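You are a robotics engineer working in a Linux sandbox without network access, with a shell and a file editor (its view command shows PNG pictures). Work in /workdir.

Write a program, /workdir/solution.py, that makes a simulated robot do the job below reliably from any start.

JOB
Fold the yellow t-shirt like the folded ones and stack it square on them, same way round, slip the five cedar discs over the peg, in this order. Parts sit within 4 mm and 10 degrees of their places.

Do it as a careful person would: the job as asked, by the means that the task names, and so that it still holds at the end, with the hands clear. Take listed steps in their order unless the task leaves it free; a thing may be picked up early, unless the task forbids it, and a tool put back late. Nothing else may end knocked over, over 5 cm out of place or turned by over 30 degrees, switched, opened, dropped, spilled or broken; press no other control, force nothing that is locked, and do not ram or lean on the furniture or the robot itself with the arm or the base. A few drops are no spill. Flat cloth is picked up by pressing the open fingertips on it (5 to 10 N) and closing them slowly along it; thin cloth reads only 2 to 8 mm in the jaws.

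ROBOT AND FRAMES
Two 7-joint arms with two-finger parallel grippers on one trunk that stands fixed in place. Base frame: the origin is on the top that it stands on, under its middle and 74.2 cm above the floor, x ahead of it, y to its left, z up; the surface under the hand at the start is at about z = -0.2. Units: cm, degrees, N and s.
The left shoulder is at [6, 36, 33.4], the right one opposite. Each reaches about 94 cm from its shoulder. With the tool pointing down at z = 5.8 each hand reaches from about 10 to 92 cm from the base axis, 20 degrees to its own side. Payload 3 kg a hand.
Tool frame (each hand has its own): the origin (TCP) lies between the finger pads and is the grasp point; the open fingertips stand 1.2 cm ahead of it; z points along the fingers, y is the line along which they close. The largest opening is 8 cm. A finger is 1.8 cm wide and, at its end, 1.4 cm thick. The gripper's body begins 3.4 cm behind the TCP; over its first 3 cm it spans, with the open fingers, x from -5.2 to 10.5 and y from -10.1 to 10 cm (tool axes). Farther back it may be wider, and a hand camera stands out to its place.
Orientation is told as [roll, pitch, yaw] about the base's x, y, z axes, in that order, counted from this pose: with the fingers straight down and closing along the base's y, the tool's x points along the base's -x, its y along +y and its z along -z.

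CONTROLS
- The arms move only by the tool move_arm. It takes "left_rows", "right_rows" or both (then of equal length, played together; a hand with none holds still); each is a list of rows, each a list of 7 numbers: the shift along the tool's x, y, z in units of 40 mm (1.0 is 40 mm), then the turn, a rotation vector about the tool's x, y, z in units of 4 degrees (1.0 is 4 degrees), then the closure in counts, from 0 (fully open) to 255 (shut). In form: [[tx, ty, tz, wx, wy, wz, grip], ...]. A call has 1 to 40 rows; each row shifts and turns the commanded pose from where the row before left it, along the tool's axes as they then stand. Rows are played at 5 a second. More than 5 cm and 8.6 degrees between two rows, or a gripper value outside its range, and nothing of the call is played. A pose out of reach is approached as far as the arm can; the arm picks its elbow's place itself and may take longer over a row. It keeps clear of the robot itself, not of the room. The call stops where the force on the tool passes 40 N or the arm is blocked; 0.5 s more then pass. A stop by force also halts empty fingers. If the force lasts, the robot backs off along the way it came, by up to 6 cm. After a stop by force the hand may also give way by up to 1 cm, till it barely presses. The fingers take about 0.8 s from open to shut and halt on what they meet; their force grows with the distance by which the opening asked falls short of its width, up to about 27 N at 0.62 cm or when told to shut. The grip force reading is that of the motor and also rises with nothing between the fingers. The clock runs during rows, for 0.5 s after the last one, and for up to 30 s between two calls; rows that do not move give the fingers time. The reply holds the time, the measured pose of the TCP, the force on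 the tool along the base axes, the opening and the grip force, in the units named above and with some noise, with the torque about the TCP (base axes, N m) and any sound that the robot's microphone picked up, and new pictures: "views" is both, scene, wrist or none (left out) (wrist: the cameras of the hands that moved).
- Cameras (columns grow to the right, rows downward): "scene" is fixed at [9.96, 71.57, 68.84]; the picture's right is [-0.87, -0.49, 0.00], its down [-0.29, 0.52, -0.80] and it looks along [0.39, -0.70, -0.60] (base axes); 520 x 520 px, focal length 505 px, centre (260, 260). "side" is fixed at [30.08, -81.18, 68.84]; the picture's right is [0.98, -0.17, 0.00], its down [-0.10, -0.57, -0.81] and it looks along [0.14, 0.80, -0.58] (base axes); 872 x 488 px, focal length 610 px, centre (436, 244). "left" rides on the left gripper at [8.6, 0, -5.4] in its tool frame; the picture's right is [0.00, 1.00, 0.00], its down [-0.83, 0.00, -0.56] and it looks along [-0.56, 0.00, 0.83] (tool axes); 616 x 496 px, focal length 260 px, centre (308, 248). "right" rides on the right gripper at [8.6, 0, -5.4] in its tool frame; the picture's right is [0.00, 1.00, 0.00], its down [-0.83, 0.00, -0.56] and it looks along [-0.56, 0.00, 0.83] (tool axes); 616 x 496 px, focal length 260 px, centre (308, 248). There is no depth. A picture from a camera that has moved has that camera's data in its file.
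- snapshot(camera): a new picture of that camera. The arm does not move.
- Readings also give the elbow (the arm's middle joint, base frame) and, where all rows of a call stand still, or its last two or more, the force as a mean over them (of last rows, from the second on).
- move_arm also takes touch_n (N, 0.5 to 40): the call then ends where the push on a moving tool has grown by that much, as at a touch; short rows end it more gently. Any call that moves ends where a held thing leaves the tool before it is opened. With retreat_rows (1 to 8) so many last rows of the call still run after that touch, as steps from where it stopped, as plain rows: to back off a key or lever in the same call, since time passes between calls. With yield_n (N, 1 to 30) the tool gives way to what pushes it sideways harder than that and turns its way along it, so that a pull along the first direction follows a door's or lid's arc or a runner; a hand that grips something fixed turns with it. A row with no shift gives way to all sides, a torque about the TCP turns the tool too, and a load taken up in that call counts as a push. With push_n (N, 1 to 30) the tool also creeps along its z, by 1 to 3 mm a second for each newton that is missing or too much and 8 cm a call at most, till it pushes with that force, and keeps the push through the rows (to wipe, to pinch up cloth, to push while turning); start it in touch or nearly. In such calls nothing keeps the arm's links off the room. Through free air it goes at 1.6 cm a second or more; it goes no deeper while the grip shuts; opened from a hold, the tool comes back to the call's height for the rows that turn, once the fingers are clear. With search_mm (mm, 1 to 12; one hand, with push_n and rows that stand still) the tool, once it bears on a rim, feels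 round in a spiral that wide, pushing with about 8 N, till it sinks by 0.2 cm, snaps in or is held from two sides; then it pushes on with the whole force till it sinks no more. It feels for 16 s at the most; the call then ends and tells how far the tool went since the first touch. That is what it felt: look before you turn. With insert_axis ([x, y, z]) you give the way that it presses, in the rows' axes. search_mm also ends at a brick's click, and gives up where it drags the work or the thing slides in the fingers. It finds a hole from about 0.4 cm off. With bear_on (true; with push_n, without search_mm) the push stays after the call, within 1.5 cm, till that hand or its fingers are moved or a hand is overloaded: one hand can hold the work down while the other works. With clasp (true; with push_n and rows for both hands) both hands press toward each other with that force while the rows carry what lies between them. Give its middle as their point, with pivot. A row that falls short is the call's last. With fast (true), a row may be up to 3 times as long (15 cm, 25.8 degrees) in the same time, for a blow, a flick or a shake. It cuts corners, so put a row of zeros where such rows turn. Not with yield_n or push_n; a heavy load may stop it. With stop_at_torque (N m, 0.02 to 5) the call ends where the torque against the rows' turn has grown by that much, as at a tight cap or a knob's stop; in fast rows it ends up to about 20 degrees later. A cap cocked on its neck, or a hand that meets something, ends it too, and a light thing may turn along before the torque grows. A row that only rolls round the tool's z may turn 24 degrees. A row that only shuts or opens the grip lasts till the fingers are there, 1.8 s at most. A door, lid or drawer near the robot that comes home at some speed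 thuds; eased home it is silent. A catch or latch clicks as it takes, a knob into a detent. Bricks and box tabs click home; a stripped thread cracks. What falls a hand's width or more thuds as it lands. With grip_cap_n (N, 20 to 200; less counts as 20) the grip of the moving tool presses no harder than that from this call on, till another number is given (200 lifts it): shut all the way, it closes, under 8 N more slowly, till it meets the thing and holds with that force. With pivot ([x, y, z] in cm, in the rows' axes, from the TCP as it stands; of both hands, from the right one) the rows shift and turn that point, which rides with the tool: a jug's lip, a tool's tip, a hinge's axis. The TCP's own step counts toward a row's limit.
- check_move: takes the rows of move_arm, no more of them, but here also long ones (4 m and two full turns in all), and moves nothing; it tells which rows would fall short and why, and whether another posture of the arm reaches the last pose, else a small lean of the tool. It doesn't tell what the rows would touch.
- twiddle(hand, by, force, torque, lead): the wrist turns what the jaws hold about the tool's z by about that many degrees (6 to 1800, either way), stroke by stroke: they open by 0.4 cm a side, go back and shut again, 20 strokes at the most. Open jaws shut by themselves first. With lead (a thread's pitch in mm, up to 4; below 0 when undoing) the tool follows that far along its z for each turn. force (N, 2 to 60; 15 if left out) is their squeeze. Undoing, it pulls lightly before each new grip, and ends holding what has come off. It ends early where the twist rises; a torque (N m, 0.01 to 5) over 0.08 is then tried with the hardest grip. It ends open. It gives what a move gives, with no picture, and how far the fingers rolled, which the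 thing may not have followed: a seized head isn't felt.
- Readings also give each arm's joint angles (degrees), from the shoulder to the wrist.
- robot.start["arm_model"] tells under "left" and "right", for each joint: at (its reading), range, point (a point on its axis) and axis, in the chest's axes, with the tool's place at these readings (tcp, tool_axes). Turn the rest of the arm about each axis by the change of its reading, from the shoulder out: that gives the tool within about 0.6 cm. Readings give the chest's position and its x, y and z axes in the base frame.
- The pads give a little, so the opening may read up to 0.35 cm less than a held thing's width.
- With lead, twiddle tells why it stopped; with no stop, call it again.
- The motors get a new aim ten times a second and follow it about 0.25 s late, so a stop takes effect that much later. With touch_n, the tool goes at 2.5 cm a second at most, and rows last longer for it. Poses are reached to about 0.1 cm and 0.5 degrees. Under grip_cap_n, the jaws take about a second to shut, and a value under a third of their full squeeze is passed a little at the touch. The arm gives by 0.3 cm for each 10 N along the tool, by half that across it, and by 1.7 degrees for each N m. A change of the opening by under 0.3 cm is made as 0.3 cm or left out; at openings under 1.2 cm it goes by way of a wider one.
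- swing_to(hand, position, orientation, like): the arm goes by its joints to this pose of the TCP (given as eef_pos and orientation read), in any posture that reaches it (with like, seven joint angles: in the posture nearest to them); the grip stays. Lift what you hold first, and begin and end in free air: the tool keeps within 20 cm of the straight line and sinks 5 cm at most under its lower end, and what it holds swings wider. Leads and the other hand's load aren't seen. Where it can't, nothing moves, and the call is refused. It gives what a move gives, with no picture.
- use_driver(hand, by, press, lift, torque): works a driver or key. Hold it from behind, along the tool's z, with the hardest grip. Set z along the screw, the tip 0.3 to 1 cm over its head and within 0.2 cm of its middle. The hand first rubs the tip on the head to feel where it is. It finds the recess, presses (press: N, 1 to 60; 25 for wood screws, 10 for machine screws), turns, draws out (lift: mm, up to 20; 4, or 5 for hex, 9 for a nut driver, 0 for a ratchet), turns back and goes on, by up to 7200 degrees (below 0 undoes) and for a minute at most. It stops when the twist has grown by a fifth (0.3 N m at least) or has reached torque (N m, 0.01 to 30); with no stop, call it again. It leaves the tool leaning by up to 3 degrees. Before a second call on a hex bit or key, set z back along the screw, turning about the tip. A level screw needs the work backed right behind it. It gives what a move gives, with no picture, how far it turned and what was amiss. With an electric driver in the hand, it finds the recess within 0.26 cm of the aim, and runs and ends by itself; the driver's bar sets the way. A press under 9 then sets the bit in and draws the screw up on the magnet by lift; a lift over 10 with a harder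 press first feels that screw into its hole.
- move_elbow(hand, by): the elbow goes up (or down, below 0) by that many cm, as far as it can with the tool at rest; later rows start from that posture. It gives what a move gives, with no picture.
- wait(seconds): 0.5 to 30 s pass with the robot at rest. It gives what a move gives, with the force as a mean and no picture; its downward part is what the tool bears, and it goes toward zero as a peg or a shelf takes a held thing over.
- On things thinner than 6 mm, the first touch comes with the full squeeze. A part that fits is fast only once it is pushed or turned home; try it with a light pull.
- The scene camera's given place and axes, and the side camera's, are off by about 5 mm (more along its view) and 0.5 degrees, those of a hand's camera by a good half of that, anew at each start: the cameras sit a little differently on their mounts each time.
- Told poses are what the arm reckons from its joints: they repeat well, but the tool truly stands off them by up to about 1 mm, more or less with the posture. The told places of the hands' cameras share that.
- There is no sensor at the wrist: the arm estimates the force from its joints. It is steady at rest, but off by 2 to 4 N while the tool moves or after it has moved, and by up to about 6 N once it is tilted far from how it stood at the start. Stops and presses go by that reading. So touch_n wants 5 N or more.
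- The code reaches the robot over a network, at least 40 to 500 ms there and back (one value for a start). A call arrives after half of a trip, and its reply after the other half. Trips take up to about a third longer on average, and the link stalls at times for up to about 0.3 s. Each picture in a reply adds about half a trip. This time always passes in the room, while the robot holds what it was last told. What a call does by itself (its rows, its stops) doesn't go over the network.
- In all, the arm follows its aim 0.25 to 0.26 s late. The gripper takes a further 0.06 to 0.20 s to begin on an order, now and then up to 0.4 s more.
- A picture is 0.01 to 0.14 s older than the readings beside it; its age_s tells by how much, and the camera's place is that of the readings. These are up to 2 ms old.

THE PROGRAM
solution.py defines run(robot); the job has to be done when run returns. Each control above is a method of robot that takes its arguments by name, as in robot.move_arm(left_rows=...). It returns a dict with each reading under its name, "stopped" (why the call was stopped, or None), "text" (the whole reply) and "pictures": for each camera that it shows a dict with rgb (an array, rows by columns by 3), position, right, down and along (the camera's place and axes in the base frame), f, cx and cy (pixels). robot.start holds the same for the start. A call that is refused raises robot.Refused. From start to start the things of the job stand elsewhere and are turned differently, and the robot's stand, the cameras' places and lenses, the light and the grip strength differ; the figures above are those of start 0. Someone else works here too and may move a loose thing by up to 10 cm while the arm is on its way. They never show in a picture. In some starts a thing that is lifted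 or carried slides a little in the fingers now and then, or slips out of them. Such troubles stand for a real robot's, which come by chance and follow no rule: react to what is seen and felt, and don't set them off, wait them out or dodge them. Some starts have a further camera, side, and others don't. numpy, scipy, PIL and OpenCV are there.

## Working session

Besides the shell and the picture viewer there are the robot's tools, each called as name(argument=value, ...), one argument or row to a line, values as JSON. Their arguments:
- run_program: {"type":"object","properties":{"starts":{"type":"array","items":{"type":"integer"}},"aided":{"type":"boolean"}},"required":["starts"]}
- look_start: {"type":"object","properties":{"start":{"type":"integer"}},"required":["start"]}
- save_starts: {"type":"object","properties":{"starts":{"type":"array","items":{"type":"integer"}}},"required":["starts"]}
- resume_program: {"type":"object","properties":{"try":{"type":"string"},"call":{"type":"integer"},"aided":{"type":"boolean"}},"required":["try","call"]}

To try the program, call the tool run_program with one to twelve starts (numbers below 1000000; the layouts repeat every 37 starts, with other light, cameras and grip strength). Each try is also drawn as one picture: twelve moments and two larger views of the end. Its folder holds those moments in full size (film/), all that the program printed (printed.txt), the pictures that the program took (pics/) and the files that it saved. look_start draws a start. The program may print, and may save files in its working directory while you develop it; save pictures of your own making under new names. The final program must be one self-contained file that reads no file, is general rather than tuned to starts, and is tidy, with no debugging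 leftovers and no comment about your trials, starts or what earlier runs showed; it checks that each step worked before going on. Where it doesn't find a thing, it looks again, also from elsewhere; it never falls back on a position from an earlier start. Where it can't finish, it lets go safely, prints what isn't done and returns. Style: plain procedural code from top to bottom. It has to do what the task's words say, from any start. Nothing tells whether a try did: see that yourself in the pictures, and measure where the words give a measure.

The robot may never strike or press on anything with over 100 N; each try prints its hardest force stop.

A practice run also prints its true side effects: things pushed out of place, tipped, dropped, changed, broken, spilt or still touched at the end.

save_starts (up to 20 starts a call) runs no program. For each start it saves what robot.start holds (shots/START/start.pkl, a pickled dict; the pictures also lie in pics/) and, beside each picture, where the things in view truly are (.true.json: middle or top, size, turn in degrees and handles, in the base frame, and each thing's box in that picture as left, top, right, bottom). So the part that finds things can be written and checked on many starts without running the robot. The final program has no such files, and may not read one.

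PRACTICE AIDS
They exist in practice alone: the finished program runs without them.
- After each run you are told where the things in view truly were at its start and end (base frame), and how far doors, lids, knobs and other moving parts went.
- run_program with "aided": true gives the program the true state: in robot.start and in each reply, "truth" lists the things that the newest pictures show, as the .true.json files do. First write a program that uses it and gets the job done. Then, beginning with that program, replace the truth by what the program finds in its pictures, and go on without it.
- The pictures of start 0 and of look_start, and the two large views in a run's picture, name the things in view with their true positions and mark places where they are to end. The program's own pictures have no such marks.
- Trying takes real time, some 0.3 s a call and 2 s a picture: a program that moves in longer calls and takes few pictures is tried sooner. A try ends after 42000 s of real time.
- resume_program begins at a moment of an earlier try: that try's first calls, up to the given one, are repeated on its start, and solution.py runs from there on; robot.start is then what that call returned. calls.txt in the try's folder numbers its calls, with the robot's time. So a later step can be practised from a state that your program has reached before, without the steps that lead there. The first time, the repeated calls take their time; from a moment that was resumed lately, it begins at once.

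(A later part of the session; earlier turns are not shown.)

run_program(
  starts=[550,551,552,553,554,555,556,557,558,559,560,561],
)

```text
start 550: the program ran to its end; ended at 1042 s after 955 calls; force stops 3, the hardest at 40 N; side effects: none; picture: runs/055_start550/film.png
truly, at the start (base frame, cm): yellow t-shirt middle [40.0, -60.7, 3.0], its own corners (two of the hem, then the upper outer ends) [[37.2, -62.5, 0.8], [39.8, -62.6, 0.1], [47.5, -68.0, 0.1], [35.4, -51.4, 0.1]], the middle of its top edge [44.0, -58.2, 0.1], 22% lying open; cedar disc middle [10.7, -24.1, 1.3], turned -82.0 degrees; cedar disc middle [14.1, -12.5, 1.6], turned 179.0 degrees; cedar disc middle [12.9, -7.4, 1.6], turned 88.0 degrees; cedar disc middle [10.0, -0.1, 1.4], turned 32.0 degrees; cedar disc middle [11.8, 7.4, 1.6], turned -178.0 degrees; folded green t-shirt middle [40.7, -3.6, 3.9], turned 89.0 degrees; folded blue t-shirt middle [40.8, -2.7, 1.8], turned 86.0 degrees; washing board middle [36.6, -2.9, 4.8], turned 88.0 degrees; orange towel middle [48.6, 23.5, 2.5], its own corners [[49.3, 31.5, 0.5], [38.7, 22.0, 1.4], [57.4, 18.1, 0.3], [45.5, 29.7, 5.3]], 24% lying open
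truly, at the end (base frame, cm): yellow t-shirt middle [41.3, -3.9, 6.6], its own corners (two of the hem, then the upper outer ends) [[29.0, -8.4, 5.5], [35.9, 3.5, 6.5], [36.7, -7.3, 7.2], [39.6, 3.4, 6.0]], the middle of its top edge [30.0, -4.1, 5.1], 24% lying open; cedar disc middle [8.7, -25.7, 0.8], turned -146.0 degrees; cedar disc middle [22.2, -2.4, 3.2], turned -159.0 degrees; cedar disc middle [22.1, -2.3, 1.6], turned 124.0 degrees; cedar disc middle [22.1, -2.4, 4.8], turned 123.0 degrees; cedar disc middle [22.1, -2.2, 6.4], turned -84.0 degrees
Not done: not all five discs are on the peg.

start 551: the program ran to its end; ended at 796 s after 345 calls; force stops 0; side effects: none; picture: runs/055_start551/film.png
truly, at the start (base frame, cm): yellow t-shirt middle [58.4, -26.4, 2.3], its own corners (two of the hem, then the upper outer ends) [[55.3, -27.6, 0.0], [57.8, -28.2, -0.7], [64.5, -34.8, -0.7], [55.4, -16.4, -0.6]], the middle of its top edge [62.7, -24.5, -0.6], 21% lying open; cedar disc middle [29.1, 6.8, 0.8], turned 94.0 degrees; cedar disc middle [25.1, 13.3, 0.6], turned 57.0 degrees; cedar disc middle [26.6, 22.5, 0.8], turned 117.0 degrees; cedar disc middle [25.3, 29.4, 0.8], turned 72.0 degrees; cedar disc middle [28.3, 35.7, 0.8], turned 11.0 degrees; folded green t-shirt middle [55.5, 26.7, 3.1], turned 95.0 degrees; folded blue t-shirt middle [55.5, 27.6, 1.0], turned 92.0 degrees; orange towel middle [60.5, 54.5, 1.7], its own corners [[60.3, 62.5, -0.3], [50.8, 52.0, 0.7], [69.8, 50.0, -0.5], [56.7, 60.3, 4.6]], 24% lying open; washing board middle [51.4, 27.0, 4.0], turned 94.0 degrees; cedar board middle [28.3, 19.9, -0.4], turned 94.0 degrees
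truly, at the end (base frame, cm): yellow t-shirt middle [55.5, 27.0, 5.7], its own corners (two of the hem, then the upper outer ends) [[44.7, 19.8, 4.3], [47.2, 28.2, 4.7], [51.1, 28.1, 6.0], [51.5, 26.5, 6.2]], the middle of its top edge [44.7, 27.4, 4.3], 26% lying open; cedar disc middle [37.0, 26.1, 0.8], turned 156.0 degrees; cedar disc middle [36.8, 26.2, 2.4], turned 111.0 degrees; cedar disc middle [36.9, 26.3, 4.0], turned -178.0 degrees; cedar disc middle [36.9, 26.2, 5.6], turned 137.0 degrees; cedar disc middle [37.0, 26.2, 7.2], turned 32.0 degrees; folded green t-shirt middle [55.5, 26.8, 3.1], turned 95.0 degrees; washing board middle [51.4, 27.1, 4.0], turned 93.0 degrees; folded blue t-shirt middle [55.5, 27.7, 1.0], turned 92.0 degrees; cedar board middle [28.3, 20.0, -0.4], turned 94.0 degrees; orange towel middle [60.5, 54.5, 1.7], its own corners [[60.3, 62.5, -0.3], [50.8, 52.0, 0.7], [69.8, 50.0, -0.5], [56.7, 60.3, 4.6]], 24% lying open

start 552: the program ran to its end; ended at 1403 s after 576 calls; force stops 0; side effects: none; picture: runs/055_start552/film.png
truly, at the start (base frame, cm): yellow t-shirt middle [58.4, -27.0, 2.2], its own corners (two of the hem, then the upper outer ends) [[55.6, -28.8, 0.0], [58.3, -28.9, -0.7], [66.1, -34.1, -0.7], [53.6, -17.8, -0.6]], the middle of its top edge [62.4, -24.3, -0.6], 21% lying open; cedar disc middle [19.4, -1.3, 0.8], turned 76.0 degrees; cedar disc middle [17.3, 6.5, 0.8], turned 171.0 degrees; cedar disc middle [15.8, 12.4, 0.8], turned -93.0 degrees; cedar disc middle [16.7, 19.6, 0.8], turned 104.0 degrees; cedar disc middle [12.7, 25.1, 0.8], turned 18.0 degrees; folded green t-shirt middle [43.9, 24.7, 3.1], turned 105.0 degrees; folded blue t-shirt middle [43.8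, 25.5, 1.0], turned 103.0 degrees; washing board middle [39.8, 24.2, 4.0], turned 104.0 degrees; orange towel middle [43.9, 52.9, 1.7], its own corners [[42.3, 60.8, -0.3], [34.8, 48.7, 0.7], [53.9, 50.2, -0.5], [39.2, 58.0, 4.5]], 24% lying open
truly, at the end (base frame, cm): yellow t-shirt middle [44.6, 25.2, 5.8], its own corners (two of the hem, then the upper outer ends) [[37.8, 23.1, 4.5], [35.8, 29.0, 5.3], [39.6, 22.6, 6.4], [39.7, 25.3, 6.7]], the middle of its top edge [34.9, 23.8, 4.5], 24% lying open; cedar disc middle [25.6, 20.9, 0.8], turned 144.0 degrees; cedar disc middle [25.7, 21.0, 2.4], turned -120.0 degrees; cedar disc middle [25.8, 21.0, 4.0], turned -23.0 degrees; cedar disc middle [25.8, 20.9, 5.6], turned 172.0 degrees; cedar disc middle [25.7, 20.9, 7.2], turned 92.0 degrees; folded green t-shirt middle [43.9, 24.8, 3.1], turned 105.0 degrees; washing board middle [39.8, 24.3, 4.0], turned 104.0 degrees; folded blue t-shirt middle [43.8, 25.7, 1.0], turned 102.0 degrees; cedar board middle [17.9, 13.2, -0.4], turned 105.0 degrees; orange towel middle [43.9, 52.9, 1.7], its own corners [[42.3, 60.8, -0.3], [34.8, 48.7, 0.7], [53.9, 50.2, -0.5], [39.2, 58.0, 4.5]], 24% lying open

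start 553: the program ran to its end; ended at 764 s after 357 calls; force stops 0; side effects: none; picture: runs/055_start553/film.png
truly, at the start (base frame, cm): yellow t-shirt middle [67.8, -36.8, 2.1], its own corners (two of the hem, then the upper outer ends) [[64.8, -38.2, -0.1], [67.4, -38.7, -0.8], [74.4, -44.9, -0.8], [64.2, -27.1, -0.7]], the middle of its top edge [72.0, -34.7, -0.7], 22% lying open; cedar disc middle [26.0, -4.5, 0.4], turned 119.0 degrees; cedar disc middle [26.8, 6.2, 0.7], turned 102.0 degrees; cedar disc middle [25.4, 12.6, 0.7], turned 102.0 degrees; cedar disc middle [24.0, 19.1, 0.7], turned 102.0 degrees; cedar disc middle [21.1, 28.9, 0.4], turned -96.0 degrees; folded green t-shirt middle [51.3, 23.2, 3.0], turned 103.0 degrees; folded blue t-shirt middle [51.2, 24.1, 0.9], turned 101.0 degrees; washing board middle [47.2, 22.9, 3.9], turned 102.0 degrees; orange towel middle [52.3, 51.4, 1.6], its own corners [[51.0, 59.3, -0.4], [43.1, 47.5, 0.6], [62.2, 48.3, -0.6], [47.8, 56.6, 4.4]], 24% lying open; cedar board middle [25.4, 12.6, -0.5], turned 102.0 degrees
truly, at the end (base frame, cm): yellow t-shirt middle [52.8, 23.4, 5.8], its own corners (two of the hem, then the upper outer ends) [[48.4, 21.6, 5.1], [43.0, 24.5, 4.5], [49.8, 23.1, 5.6], [47.1, 23.9, 6.1]], the middle of its top edge [42.0, 20.9, 4.2], 25% lying open; cedar disc middle [33.1, 19.9, 0.7], turned -175.0 degrees; cedar disc middle [33.0, 19.9, 2.3], turned 171.0 degrees; cedar disc middle [33.0, 19.9, 3.9], turned -122.0 degrees; cedar disc middle [33.2, 19.8, 5.5], turned 174.0 degrees; cedar disc middle [33.2, 19.9, 7.1], turned -22.0 degrees; folded green t-shirt middle [51.4, 23.2, 3.0], turned 103.0 degrees; washing board middle [47.3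, 22.9, 3.9], turned 102.0 degrees; folded blue t-shirt middle [51.3, 24.1, 0.9], turned 101.0 degrees; cedar board middle [25.4, 12.6, -0.5], turned 102.0 degrees; orange towel middle [52.3, 51.4, 1.6], its own corners [[51.0, 59.3, -0.4], [43.1, 47.5, 0.6], [62.2, 48.3, -0.6], [47.8, 56.6, 4.4]], 24% lying open

start 554: the program ran to its end; ended at 911 s after 352 calls; force stops 0; side effects: none; picture: runs/055_start554/film.png
truly, at the start (base frame, cm): yellow t-shirt middle [56.4, -41.8, 2.9], its own corners (two of the hem, then the upper outer ends) [[53.1, -42.3, 0.6], [55.5, -43.5, -0.1], [60.4, -51.4, -0.1], [55.8, -31.5, 0.0]], the middle of its top edge [61.1, -41.0, 0.0], 21% lying open; cedar disc middle [28.5, -8.1, 1.2], turned -16.0 degrees; cedar disc middle [25.1, -1.4, 1.4], turned 89.0 degrees; cedar disc middle [25.3, 5.2, 1.4], turned 89.0 degrees; cedar disc middle [25.4, 11.7, 1.4], turned 89.0 degrees; cedar disc middle [27.0, 21.8, 1.2], turned 38.0 degrees; folded green t-shirt middle [52.9, 9.6, 3.7], turned 90.0 degrees; folded blue t-shirt middle [53.0, 10.5, 1.6], turned 88.0 degrees; washing board middle [48.9, 10.2, 4.6], turned 89.0 degrees; orange towel middle [60.3, 36.8, 2.3], its own corners [[60.8, 44.9, 0.3], [50.4, 35.2, 1.3], [69.2, 31.6, 0.1], [57.0, 43.0, 5.2]], 24% lying open; cedar board middle [25.3, 5.2, 0.2], turned 89.0 degrees
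truly, at the end (base frame, cm): yellow t-shirt middle [54.5, 9.7, 6.3], its own corners (two of the hem, then the upper outer ends) [[46.8, 6.6, 5.6], [45.6, 10.3, 4.9], [51.7, 6.6, 6.6], [50.0, 11.8, 7.0]], the middle of its top edge [42.9, 9.6, 4.9], 25% lying open; cedar disc middle [34.4, 10.4, 1.4], turned 59.0 degrees; cedar disc middle [34.4, 10.4, 3.0], turned 163.0 degrees; cedar disc middle [34.4, 10.5, 4.6], turned 163.0 degrees; cedar disc middle [34.4, 10.5, 6.2], turned 163.0 degrees; cedar disc middle [34.4, 10.3, 7.8], turned 108.0 degrees; folded green t-shirt middle [53.0, 9.6, 3.7], turned 90.0 degrees; washing board middle [48.9, 10.2, 4.6], turned 89.0 degrees; folded blue t-shirt middle [53.1, 10.4, 1.6], turned 88.0 degrees; cedar board middle [25.3, 5.1, 0.2], turned 89.0 degrees; orange towel middle [60.3, 36.8, 2.3], its own corners [[60.8, 44.9, 0.3], [50.4, 35.2, 1.3], [69.2, 31.6, 0.1], [57.0, 43.0, 5.2]], 24% lying open

start 555: the program ran to its end; ended at 1309 s after 520 calls; force stops 0; side effects: none; picture: runs/055_start555/film.png
truly, at the start (base frame, cm): yellow t-shirt middle [60.0, -36.0, 2.7], its own corners (two of the hem, then the upper outer ends) [[56.8, -37.1, 0.4], [59.3, -37.8, -0.3], [65.7, -44.7, -0.3], [57.5, -26.0, -0.2]], the middle of its top edge [64.4, -34.4, -0.2], 21% lying open; cedar disc middle [30.3, -2.8, 1.0], turned 84.0 degrees; cedar disc middle [28.7, 7.2, 1.2], turned 96.0 degrees; cedar disc middle [28.0, 13.8, 1.2], turned 96.0 degrees; cedar disc middle [27.4, 20.4, 1.2], turned 96.0 degrees; cedar disc middle [22.7, 29.6, 0.9], turned 67.0 degrees; folded green t-shirt middle [55.0, 21.5, 3.5], turned 97.0 degrees; folded blue t-shirt middle [55.0, 22.4, 1.4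], turned 94.0 degrees; washing board middle [50.8, 21.6, 4.4], turned 96.0 degrees; orange towel middle [59.0, 49.4, 2.1], its own corners [[58.5, 57.5, 0.1], [49.4, 46.6, 1.1], [68.5, 45.3, -0.1], [55.1, 55.1, 5.0]], 24% lying open
truly, at the end (base frame, cm): yellow t-shirt middle [55.2, 21.1, 6.2], its own corners (two of the hem, then the upper outer ends) [[50.8, 18.4, 4.8], [47.8, 23.6, 4.7], [51.5, 16.4, 6.4], [48.4, 25.0, 6.6]], the middle of its top edge [44.7, 20.7, 4.7], 25% lying open; cedar disc middle [36.5, 20.3, 1.2], turned 144.0 degrees; cedar disc middle [36.5, 20.3, 2.8], turned 163.0 degrees; cedar disc middle [36.5, 20.3, 4.4], turned 66.0 degrees; cedar disc middle [36.5, 20.3, 6.0], turned 162.0 degrees; cedar disc middle [36.4, 20.2, 7.6], turned 130.0 degrees; folded green t-shirt middle [55.0, 21.5, 3.5], turned 97.0 degrees; washing board middle [50.9, 21.6, 4.4], turned 95.0 degrees; folded blue t-shirt middle [55.0, 22.4, 1.4], turned 94.0 degrees; cedar board middle [28.0, 13.8, 0.0], turned 96.0 degrees; orange towel middle [59.0, 49.4, 2.1], its own corners [[58.5, 57.5, 0.1], [49.4, 46.6, 1.1], [68.5, 45.3, -0.1], [55.1, 55.1, 5.0]], 24% lying open

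start 556: the program ran to its end; ended at 2053 s after 684 calls; force stops 1, the hardest at 52 N; side effects: none; picture: runs/055_start556/film.png
truly, at the start (base frame, cm): yellow t-shirt middle [27.1, -57.4, 2.4], its own corners (two of the hem, then the upper outer ends) [[23.9, -58.6, 0.2], [26.5, -59.2, -0.5], [32.9, -66.0, -0.5], [24.3, -47.4, -0.5]], the middle of its top edge [31.4, -55.7, -0.5], 22% lying open; cedar disc middle [4.2, -16.2, 0.7], turned 80.0 degrees; cedar disc middle [7.5, -9.4, 1.0], turned 13.0 degrees; cedar disc middle [10.4, -1.2, 1.0], turned 79.0 degrees; cedar disc middle [11.6, 5.3, 1.0], turned 79.0 degrees; cedar disc middle [12.9, 11.8, 1.0], turned 79.0 degrees; folded green t-shirt middle [38.4, -1.5, 3.3], turned 80.0 degrees; folded blue t-shirt middle [38.7, -0.7, 1.2], turned 78.0 degrees; washing board middle [34.5, -0.2, 4.2], turned 79.0 degrees; orange towel middle [50.3, 24.0, 1.8], its own corners [[52.2, 31.9, -0.2], [40.4, 24.1, 0.8], [58.2, 17.4, -0.4], [48.2, 30.6, 4.7]], 24% lying open
truly, at the end (base frame, cm): yellow t-shirt middle [39.0, -1.8, 5.9], its own corners (two of the hem, then the upper outer ends) [[28.6, -2.4, 4.7], [30.7, 3.4, 5.3], [35.4, -3.7, 5.9], [34.7, 0.3, 6.3]], the middle of its top edge [28.6, 1.1, 4.5], 25% lying open; cedar disc middle [20.3, 2.8, 7.4], turned 175.0 degrees; cedar disc middle [20.4, 2.7, 1.0], turned 110.0 degrees; cedar disc middle [20.3, 2.7, 5.8], turned 176.0 degrees; cedar disc middle [20.4, 2.7, 2.6], turned 159.0 degrees; cedar disc middle [20.2, 2.6, 4.2], turned 176.0 degrees; folded green t-shirt middle [38.5, -1.1, 3.3], turned 81.0 degrees; washing board middle [34.6, 0.1, 4.2], turned 80.0 degrees; folded blue t-shirt middle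 [38.7, -0.4, 1.2], turned 78.0 degrees; cedar board middle [10.4, -1.2, -0.2], turned 79.0 degrees; orange towel middle [50.3, 24.0, 1.8], its own corners [[52.2, 31.9, -0.2], [40.4, 24.1, 0.8], [58.2, 17.4, -0.4], [48.2, 30.6, 4.7]], 24% lying open

start 557: the program ran to its end; ended at 2201 s after 760 calls; force stops 4, the hardest at 57 N; side effects: none; picture: runs/055_start557/film.png
truly, at the start (base frame, cm): yellow t-shirt middle [21.9, -39.3, 2.2], its own corners (two of the hem, then the upper outer ends) [[18.8, -38.1, 0.1], [20.2, -40.3, -0.6], [20.2, -49.7, -0.6], [26.7, -30.2, -0.5]], the middle of its top edge [26.2, -41.1, -0.5], 21% lying open; cedar disc middle [19.6, 13.4, 0.9], turned 156.0 degrees; cedar disc middle [26.5, 18.4, 0.9], turned 54.0 degrees; cedar disc middle [28.1, 26.6, 0.7], turned 176.0 degrees; cedar disc middle [34.3, 29.1, 0.9], turned 54.0 degrees; cedar disc middle [40.4, 35.7, 0.9], turned -109.0 degrees; orange towel middle [77.2, 29.7, 1.8], its own corners [[82.2, 36.0, -0.2], [68.2, 33.9, 0.8], [81.6, 20.3, -0.4], [78.1, 36.6, 4.7]], 24% lying open; folded green t-shirt middle [55.6, 11.6, 3.2], turned 55.0 degrees; washing board middle [52.6, 14.4, 4.1], turned 54.0 degrees; folded blue t-shirt middle [56.2, 12.2, 1.1], turned 53.0 degrees; cedar board middle [30.4, 23.8, -0.3], turned 54.0 degrees
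truly, at the end (base frame, cm): yellow t-shirt middle [57.6, 10.8, 5.8], its own corners (two of the hem, then the upper outer ends) [[47.2, 13.4, 4.7], [52.1, 17.4, 4.4], [50.5, 8.5, 5.7], [57.9, 15.7, 6.3]], the middle of its top edge [48.4, 15.8, 4.6], 24% lying open; cedar disc middle [41.2, 23.0, 2.5], turned -151.0 degrees; cedar disc middle [41.3, 23.0, 0.9], turned 103.0 degrees; cedar disc middle [41.3, 22.9, 4.1], turned -143.0 degrees; cedar disc middle [41.3, 23.0, 5.7], turned 88.0 degrees; cedar disc middle [41.3, 22.9, 7.3], turned -51.0 degrees; folded green t-shirt middle [55.9, 11.5, 3.2], turned 55.0 degrees; washing board middle [52.9, 14.3, 4.1], turned 54.0 degrees; folded blue t-shirt middle [56.5, 12.2, 1.1], turned 52.0 degrees; cedar board middle [30.7, 24.3, -0.3], turned 54.0 degrees; orange towel middle [77.2, 29.7, 1.8], its own corners [[82.2, 36.0, -0.2], [68.2, 33.9, 0.8], [81.6, 20.3, -0.4], [78.1, 36.6, 4.7]], 24% lying open

start 558: the program ran to its end; ended at 795 s after 321 calls; force stops 0; side effects: none; picture: runs/055_start558/film.png
truly, at the start (base frame, cm): yellow t-shirt middle [42.3, -59.9, 2.6], its own corners (two of the hem, then the upper outer ends) [[39.1, -61.1, 0.4], [41.7, -61.7, -0.3], [48.3, -68.4, -0.4], [39.5, -50.0, -0.3]], the middle of its top edge [46.7, -58.1, -0.3], 21% lying open; cedar disc middle [18.0, -21.5, 1.0], turned 131.0 degrees; cedar disc middle [15.0, -12.9, 1.1], turned 120.0 degrees; cedar disc middle [15.2, -5.0, 1.1], turned -147.0 degrees; cedar disc middle [18.3, 1.8, 1.1], turned 85.0 degrees; cedar disc middle [18.0, 12.0, 0.9], turned -111.0 degrees; folded green t-shirt middle [45.6, -2.3, 3.5], turned 86.0 degrees; folded blue t-shirt middle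 [45.8, -1.5, 1.3], turned 83.0 degrees; washing board middle [41.6, -1.5, 4.3], turned 85.0 degrees; orange towel middle [54.9, 24.3, 2.0], its own corners [[55.9, 32.3, 0.0], [44.9, 23.3, 1.0], [63.4, 18.5, -0.2], [52.0, 30.6, 4.9]], 24% lying open
truly, at the end (base frame, cm): yellow t-shirt middle [46.6, -2.9, 6.1], its own corners (two of the hem, then the upper outer ends) [[41.1, -4.5, 5.2], [39.1, 4.2, 5.4], [44.1, -5.1, 7.1], [42.7, 0.1, 5.4]], the middle of its top edge [35.6, -1.1, 4.7], 25% lying open; cedar disc middle [27.2, -0.1, 5.9], turned -145.0 degrees; cedar disc middle [27.2, -0.1, 7.5], turned 134.0 degrees; cedar disc middle [27.3, -0.2, 1.1], turned -61.0 degrees; cedar disc middle [27.1, -0.2, 2.7], turned 171.0 degrees; cedar disc middle [27.3, -0.2, 4.3], turned -17.0 degrees; folded green t-shirt middle [45.6, -2.3, 3.5], turned 86.0 degrees; washing board middle [41.6, -1.5, 4.3], turned 85.0 degrees; folded blue t-shirt middle [45.8, -1.5, 1.3], turned 83.0 degrees; cedar board middle [17.7, -4.8, -0.1], turned 85.0 degrees; orange towel middle [54.9, 24.3, 2.0], its own corners [[55.9, 32.3, 0.0], [44.9, 23.3, 1.0], [63.4, 18.5, -0.2], [52.0, 30.6, 4.9]], 24% lying open

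start 559: the program ran to its end; ended at 1859 s after 616 calls; force stops 0; side effects: none; picture: runs/055_start559/film.png
truly, at the start (base frame, cm): yellow t-shirt middle [42.7, -47.7, 3.0], its own corners (two of the hem, then the upper outer ends) [[39.3, -47.3, 0.7], [41.3, -49.1, 0.0], [44.0, -58.1, 0.0], [44.8, -37.6, 0.1]], the middle of its top edge [47.4, -48.2, 0.1], 21% lying open; cedar disc middle [18.6, 2.0, 1.5], turned -54.0 degrees; cedar disc middle [22.4, 7.9, 1.5], turned 77.0 degrees; cedar disc middle [20.7, 14.5, 1.4], turned -89.0 degrees; cedar disc middle [25.4, 20.7, 1.5], turned 77.0 degrees; cedar disc middle [28.4, 30.7, 1.2], turned -89.0 degrees; folded green t-shirt middle [51.9, 13.0, 3.8], turned 78.0 degrees; orange towel middle [64.7, 38.1, 2.4], its own corners [[66.8, 45.9, 0.4], [54.7, 38.5, 1.4], [72.3, 31.2, 0.2], [62.7, 44.8, 5.3]], 24% lying open; folded blue t-shirt middle [52.2, 13.8, 1.7], turned 76.0 degrees; washing board middle [48.0, 14.4, 4.7], turned 77.0 degrees
truly, at the end (base frame, cm): yellow t-shirt middle [52.3, 12.0, 6.5], its own corners (two of the hem, then the upper outer ends) [[47.5, 11.8, 5.2], [44.1, 14.9, 5.3], [49.4, 9.3, 7.4], [49.4, 18.1, 6.3]], the middle of its top edge [41.6, 14.2, 5.0], 24% lying open; cedar disc middle [33.8, 17.6, 1.5], turned 7.0 degrees; cedar disc middle [33.7, 17.6, 3.1], turned 148.0 degrees; cedar disc middle [33.8, 17.5, 4.7], turned -8.0 degrees; cedar disc middle [33.7, 17.7, 6.3], turned 141.0 degrees; cedar disc middle [33.8, 17.7, 7.9], turned -26.0 degrees; folded green t-shirt middle [51.8, 13.0, 3.8], turned 78.0 degrees; washing board middle [47.9, 14.4, 4.7], turned 77.0 degrees; folded blue t-shirt middle [52.1, 13.8, 1.7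], turned 76.0 degrees; cedar board middle [23.9, 14.3, 0.3], turned 77.0 degrees; orange towel middle [64.7, 38.1, 2.4], its own corners [[66.8, 45.9, 0.4], [54.7, 38.5, 1.4], [72.3, 31.2, 0.2], [62.7, 44.8, 5.3]], 24% lying open

start 560: the program ran to its end; ended at 1100 s after 404 calls; force stops 0; side effects: none; picture: runs/055_start560/film.png
truly, at the start (base frame, cm): yellow t-shirt middle [46.7, -45.0, 2.6], its own corners (two of the hem, then the upper outer ends) [[43.3, -44.4, 0.3], [45.2, -46.3, -0.4], [47.3, -55.4, -0.4], [49.4, -35.0, -0.3]], the middle of its top edge [51.3, -45.8, -0.3], 21% lying open; cedar disc middle [27.6, 0.0, 0.9], turned 89.0 degrees; cedar disc middle [29.1, 10.3, 1.1], turned 76.0 degrees; cedar disc middle [30.7, 16.7, 1.1], turned 76.0 degrees; cedar disc middle [32.3, 23.0, 1.1], turned 76.0 degrees; cedar disc middle [34.0, 29.4, 1.1], turned 76.0 degrees; folded green t-shirt middle [58.7, 14.6, 3.4], turned 77.0 degrees; folded blue t-shirt middle [58.9, 15.4, 1.3], turned 74.0 degrees; washing board middle [54.8, 16.1, 4.3], turned 76.0 degrees; orange towel middle [72.1, 39.4, 2.0], its own corners [[74.4, 47.1, 0.0], [62.1, 40.1, 1.0], [79.6, 32.3, -0.2], [70.3, 46.1, 4.9]], 24% lying open; cedar board middle [30.7, 16.7, -0.1], turned 76.0 degrees
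truly, at the end (base frame, cm): yellow t-shirt middle [59.1, 13.9, 6.0], its own corners (two of the hem, then the upper outer ends) [[51.1, 11.7, 5.2], [49.1, 19.3, 5.3], [54.4, 14.6, 5.8], [55.9, 18.6, 5.9]], the middle of its top edge [48.8, 17.3, 5.4], 25% lying open; cedar disc middle [40.9, 19.7, 1.1], turned 148.0 degrees; cedar disc middle [40.9, 19.7, 2.7], turned 141.0 degrees; cedar disc middle [40.9, 19.7, 4.3], turned 139.0 degrees; cedar disc middle [40.8, 19.7, 5.9], turned 139.0 degrees; cedar disc middle [40.8, 19.7, 7.5], turned 138.0 degrees; folded green t-shirt middle [58.7, 14.6, 3.4], turned 77.0 degrees; washing board middle [54.9, 16.1, 4.3], turned 76.0 degrees; folded blue t-shirt middle [59.0, 15.4, 1.3], turned 74.0 degrees; cedar board middle [30.7, 16.7, -0.1], turned 76.0 degrees; orange towel middle [72.1, 39.4, 2.0], its own corners [[74.4, 47.1, 0.0], [62.1, 40.1, 1.0], [79.6, 32.3, -0.2], [70.3, 46.1, 4.9]], 24% lying open

start 561: the program ran to its end; ended at 825 s after 317 calls; force stops 2, the hardest at 47 N; side effects: none; picture: runs/055_start561/film.png
truly, at the start (base frame, cm): yellow t-shirt middle [35.0, -57.4, 2.4], its own corners (two of the hem, then the upper outer ends) [[31.6, -57.5, 0.2], [33.8, -58.9, -0.5], [37.8, -67.4, -0.6], [35.5, -47.1, -0.5]], the middle of its top edge [39.7, -57.2, -0.5], 22% lying open; cedar disc middle [11.7, -15.9, 0.9], turned 86.0 degrees; cedar disc middle [12.2, -9.3, 0.9], turned 86.0 degrees; cedar disc middle [12.7, -2.7, 0.9], turned 86.0 degrees; cedar disc middle [13.2, 3.9, 0.9], turned 86.0 degrees; cedar disc middle [13.6, 10.5, 0.9], turned 86.0 degrees; folded green t-shirt middle [40.7, 0.0, 3.3], turned 87.0 degrees; folded blue t-shirt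 middle [40.9, 0.8, 1.1], turned 85.0 degrees; washing board middle [36.7, 0.8, 4.1], turned 86.0 degrees
truly, at the end (base frame, cm): yellow t-shirt middle [42.5, 0.1, 5.8], its own corners (two of the hem, then the upper outer ends) [[32.7, -1.6, 4.7], [36.6, 2.3, 4.7], [34.9, -3.1, 6.1], [36.6, 3.6, 5.7]], the middle of its top edge [31.2, 1.9, 4.5], 27% lying open; cedar disc middle [22.2, 1.9, 2.5], turned 175.0 degrees; cedar disc middle [22.3, 1.8, 0.9], turned 162.0 degrees; cedar disc middle [22.3, 1.9, 5.7], turned 179.0 degrees; cedar disc middle [22.4, 1.8, 4.1], turned 160.0 degrees; cedar disc middle [22.3, 1.8, 7.3], turned 178.0 degrees; folded green t-shirt middle [40.8, 0.0, 3.3], turned 87.0 degrees; washing board middle [36.7, 0.8, 4.1], turned 86.0 degrees; folded blue t-shirt middle [40.9, 0.8, 1.1], turned 84.0 degrees; cedar board middle [12.7, -2.7, -0.3], turned 86.0 degrees; orange towel middle [49.5, 26.8, 1.8], its own corners [[50.4, 34.8, -0.2], [39.6, 25.6, 0.8], [58.1, 21.1, -0.4], [46.5, 33.1, 4.7]], 24% lying open
```

```bash
cd /workdir && ls runs | grep ^055 && ls runs/055_start550 && cat runs/055_start550/printed.txt | tail -20 && ls runs/055_start550/pics | wc -l && cmp solution.py /tmp/final_a.py && cat /tmp/t9.py
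```

```text
055_start550
055_start551
055_start552
055_start553
055_start554
055_start555
055_start556
055_start557
055_start558
055_start559
055_start560
055_start561
calls.txt
film
film.png
pics
printed.txt
solution.py
Not done: not all five discs are on the peg.
112
import sys,re,glob,pickle,os,json,numpy as np
from PIL import Image
exec(''.join(open(f).read() for f in sorted(glob.glob('/workdir/src/*.py'))))
def load(f):
    j=json.load(open(f[:-4]+'.json')); j['rgb']=np.array(Image.open(f).convert('RGB')); return j
if __name__=='__main__':
    print(sorted(glob.glob('runs/041_start442/pics/*'))[:6]); print(open(sorted(glob.glob('runs/041_start442/pics/*right.json'))[3]).read())
```

```bash
cd /workdir; wc -l src/*.py; cat dev/tile.py; cat dev/mk.sh
```

```text
  458 src/1_base.py
  307 src/2_vision.py
  103 src/3_model.py
  343 src/4_plan.py
  258 src/5_shirt.py
  228 src/6_discs.py
   16 src/7_run.py
 1713 total
import sys,cv2,numpy as np
# usage: tile.py out cols width files...
out,cols,w=sys.argv[1],int(sys.argv[2]),int(sys.argv[3])
ims=[]
for f in sys.argv[4:]:
    crop=None
    if '@' in f: f,c=f.split('@'); crop=list(map(int,c.split(',')))
    im=cv2.imread(f)
    if crop: im=im[crop[1]:crop[3],crop[0]:crop[2]]
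    im=cv2.resize(im,(w,int(im.shape[0]*w/im.shape[1])),interpolation=cv2.INTER_CUBIC if w>im.shape[1] else cv2.INTER_AREA)
    p=f.split('/'); cv2.putText(im,(p[1] if len(p)>2 else '')+' '+p[-1][:-4],(3,14),0,0.45,(255,0,255),1)
    ims.append(im)
rows=[]
for i in range(0,len(ims),cols):
    r=ims[i:i+cols]; h=max(x.shape[0] for x in r)
    r=[np.pad(x,((0,h-x.shape[0]),(0,0),(0,0))) for x in r]
    r=np.hstack(r); rows.append(np.pad(r,((0,0),(0,min(cols,len(ims))*w-r.shape[1]),(0,0))))
cv2.imwrite('view/'+out+'.jpg',np.vstack(rows),[1,92])
#!/bin/sh
# usage: mk.sh [extra files]   (dev build);  mk.sh final
cd /workdir
if [ "$1" = final ]; then cat src/*.py > solution.py; else cat src/*.py dev/tail.py "$@" > solution.py; fi
python3 -c "import ast;ast.parse(open('solution.py').read())" && wc -l solution.py
```

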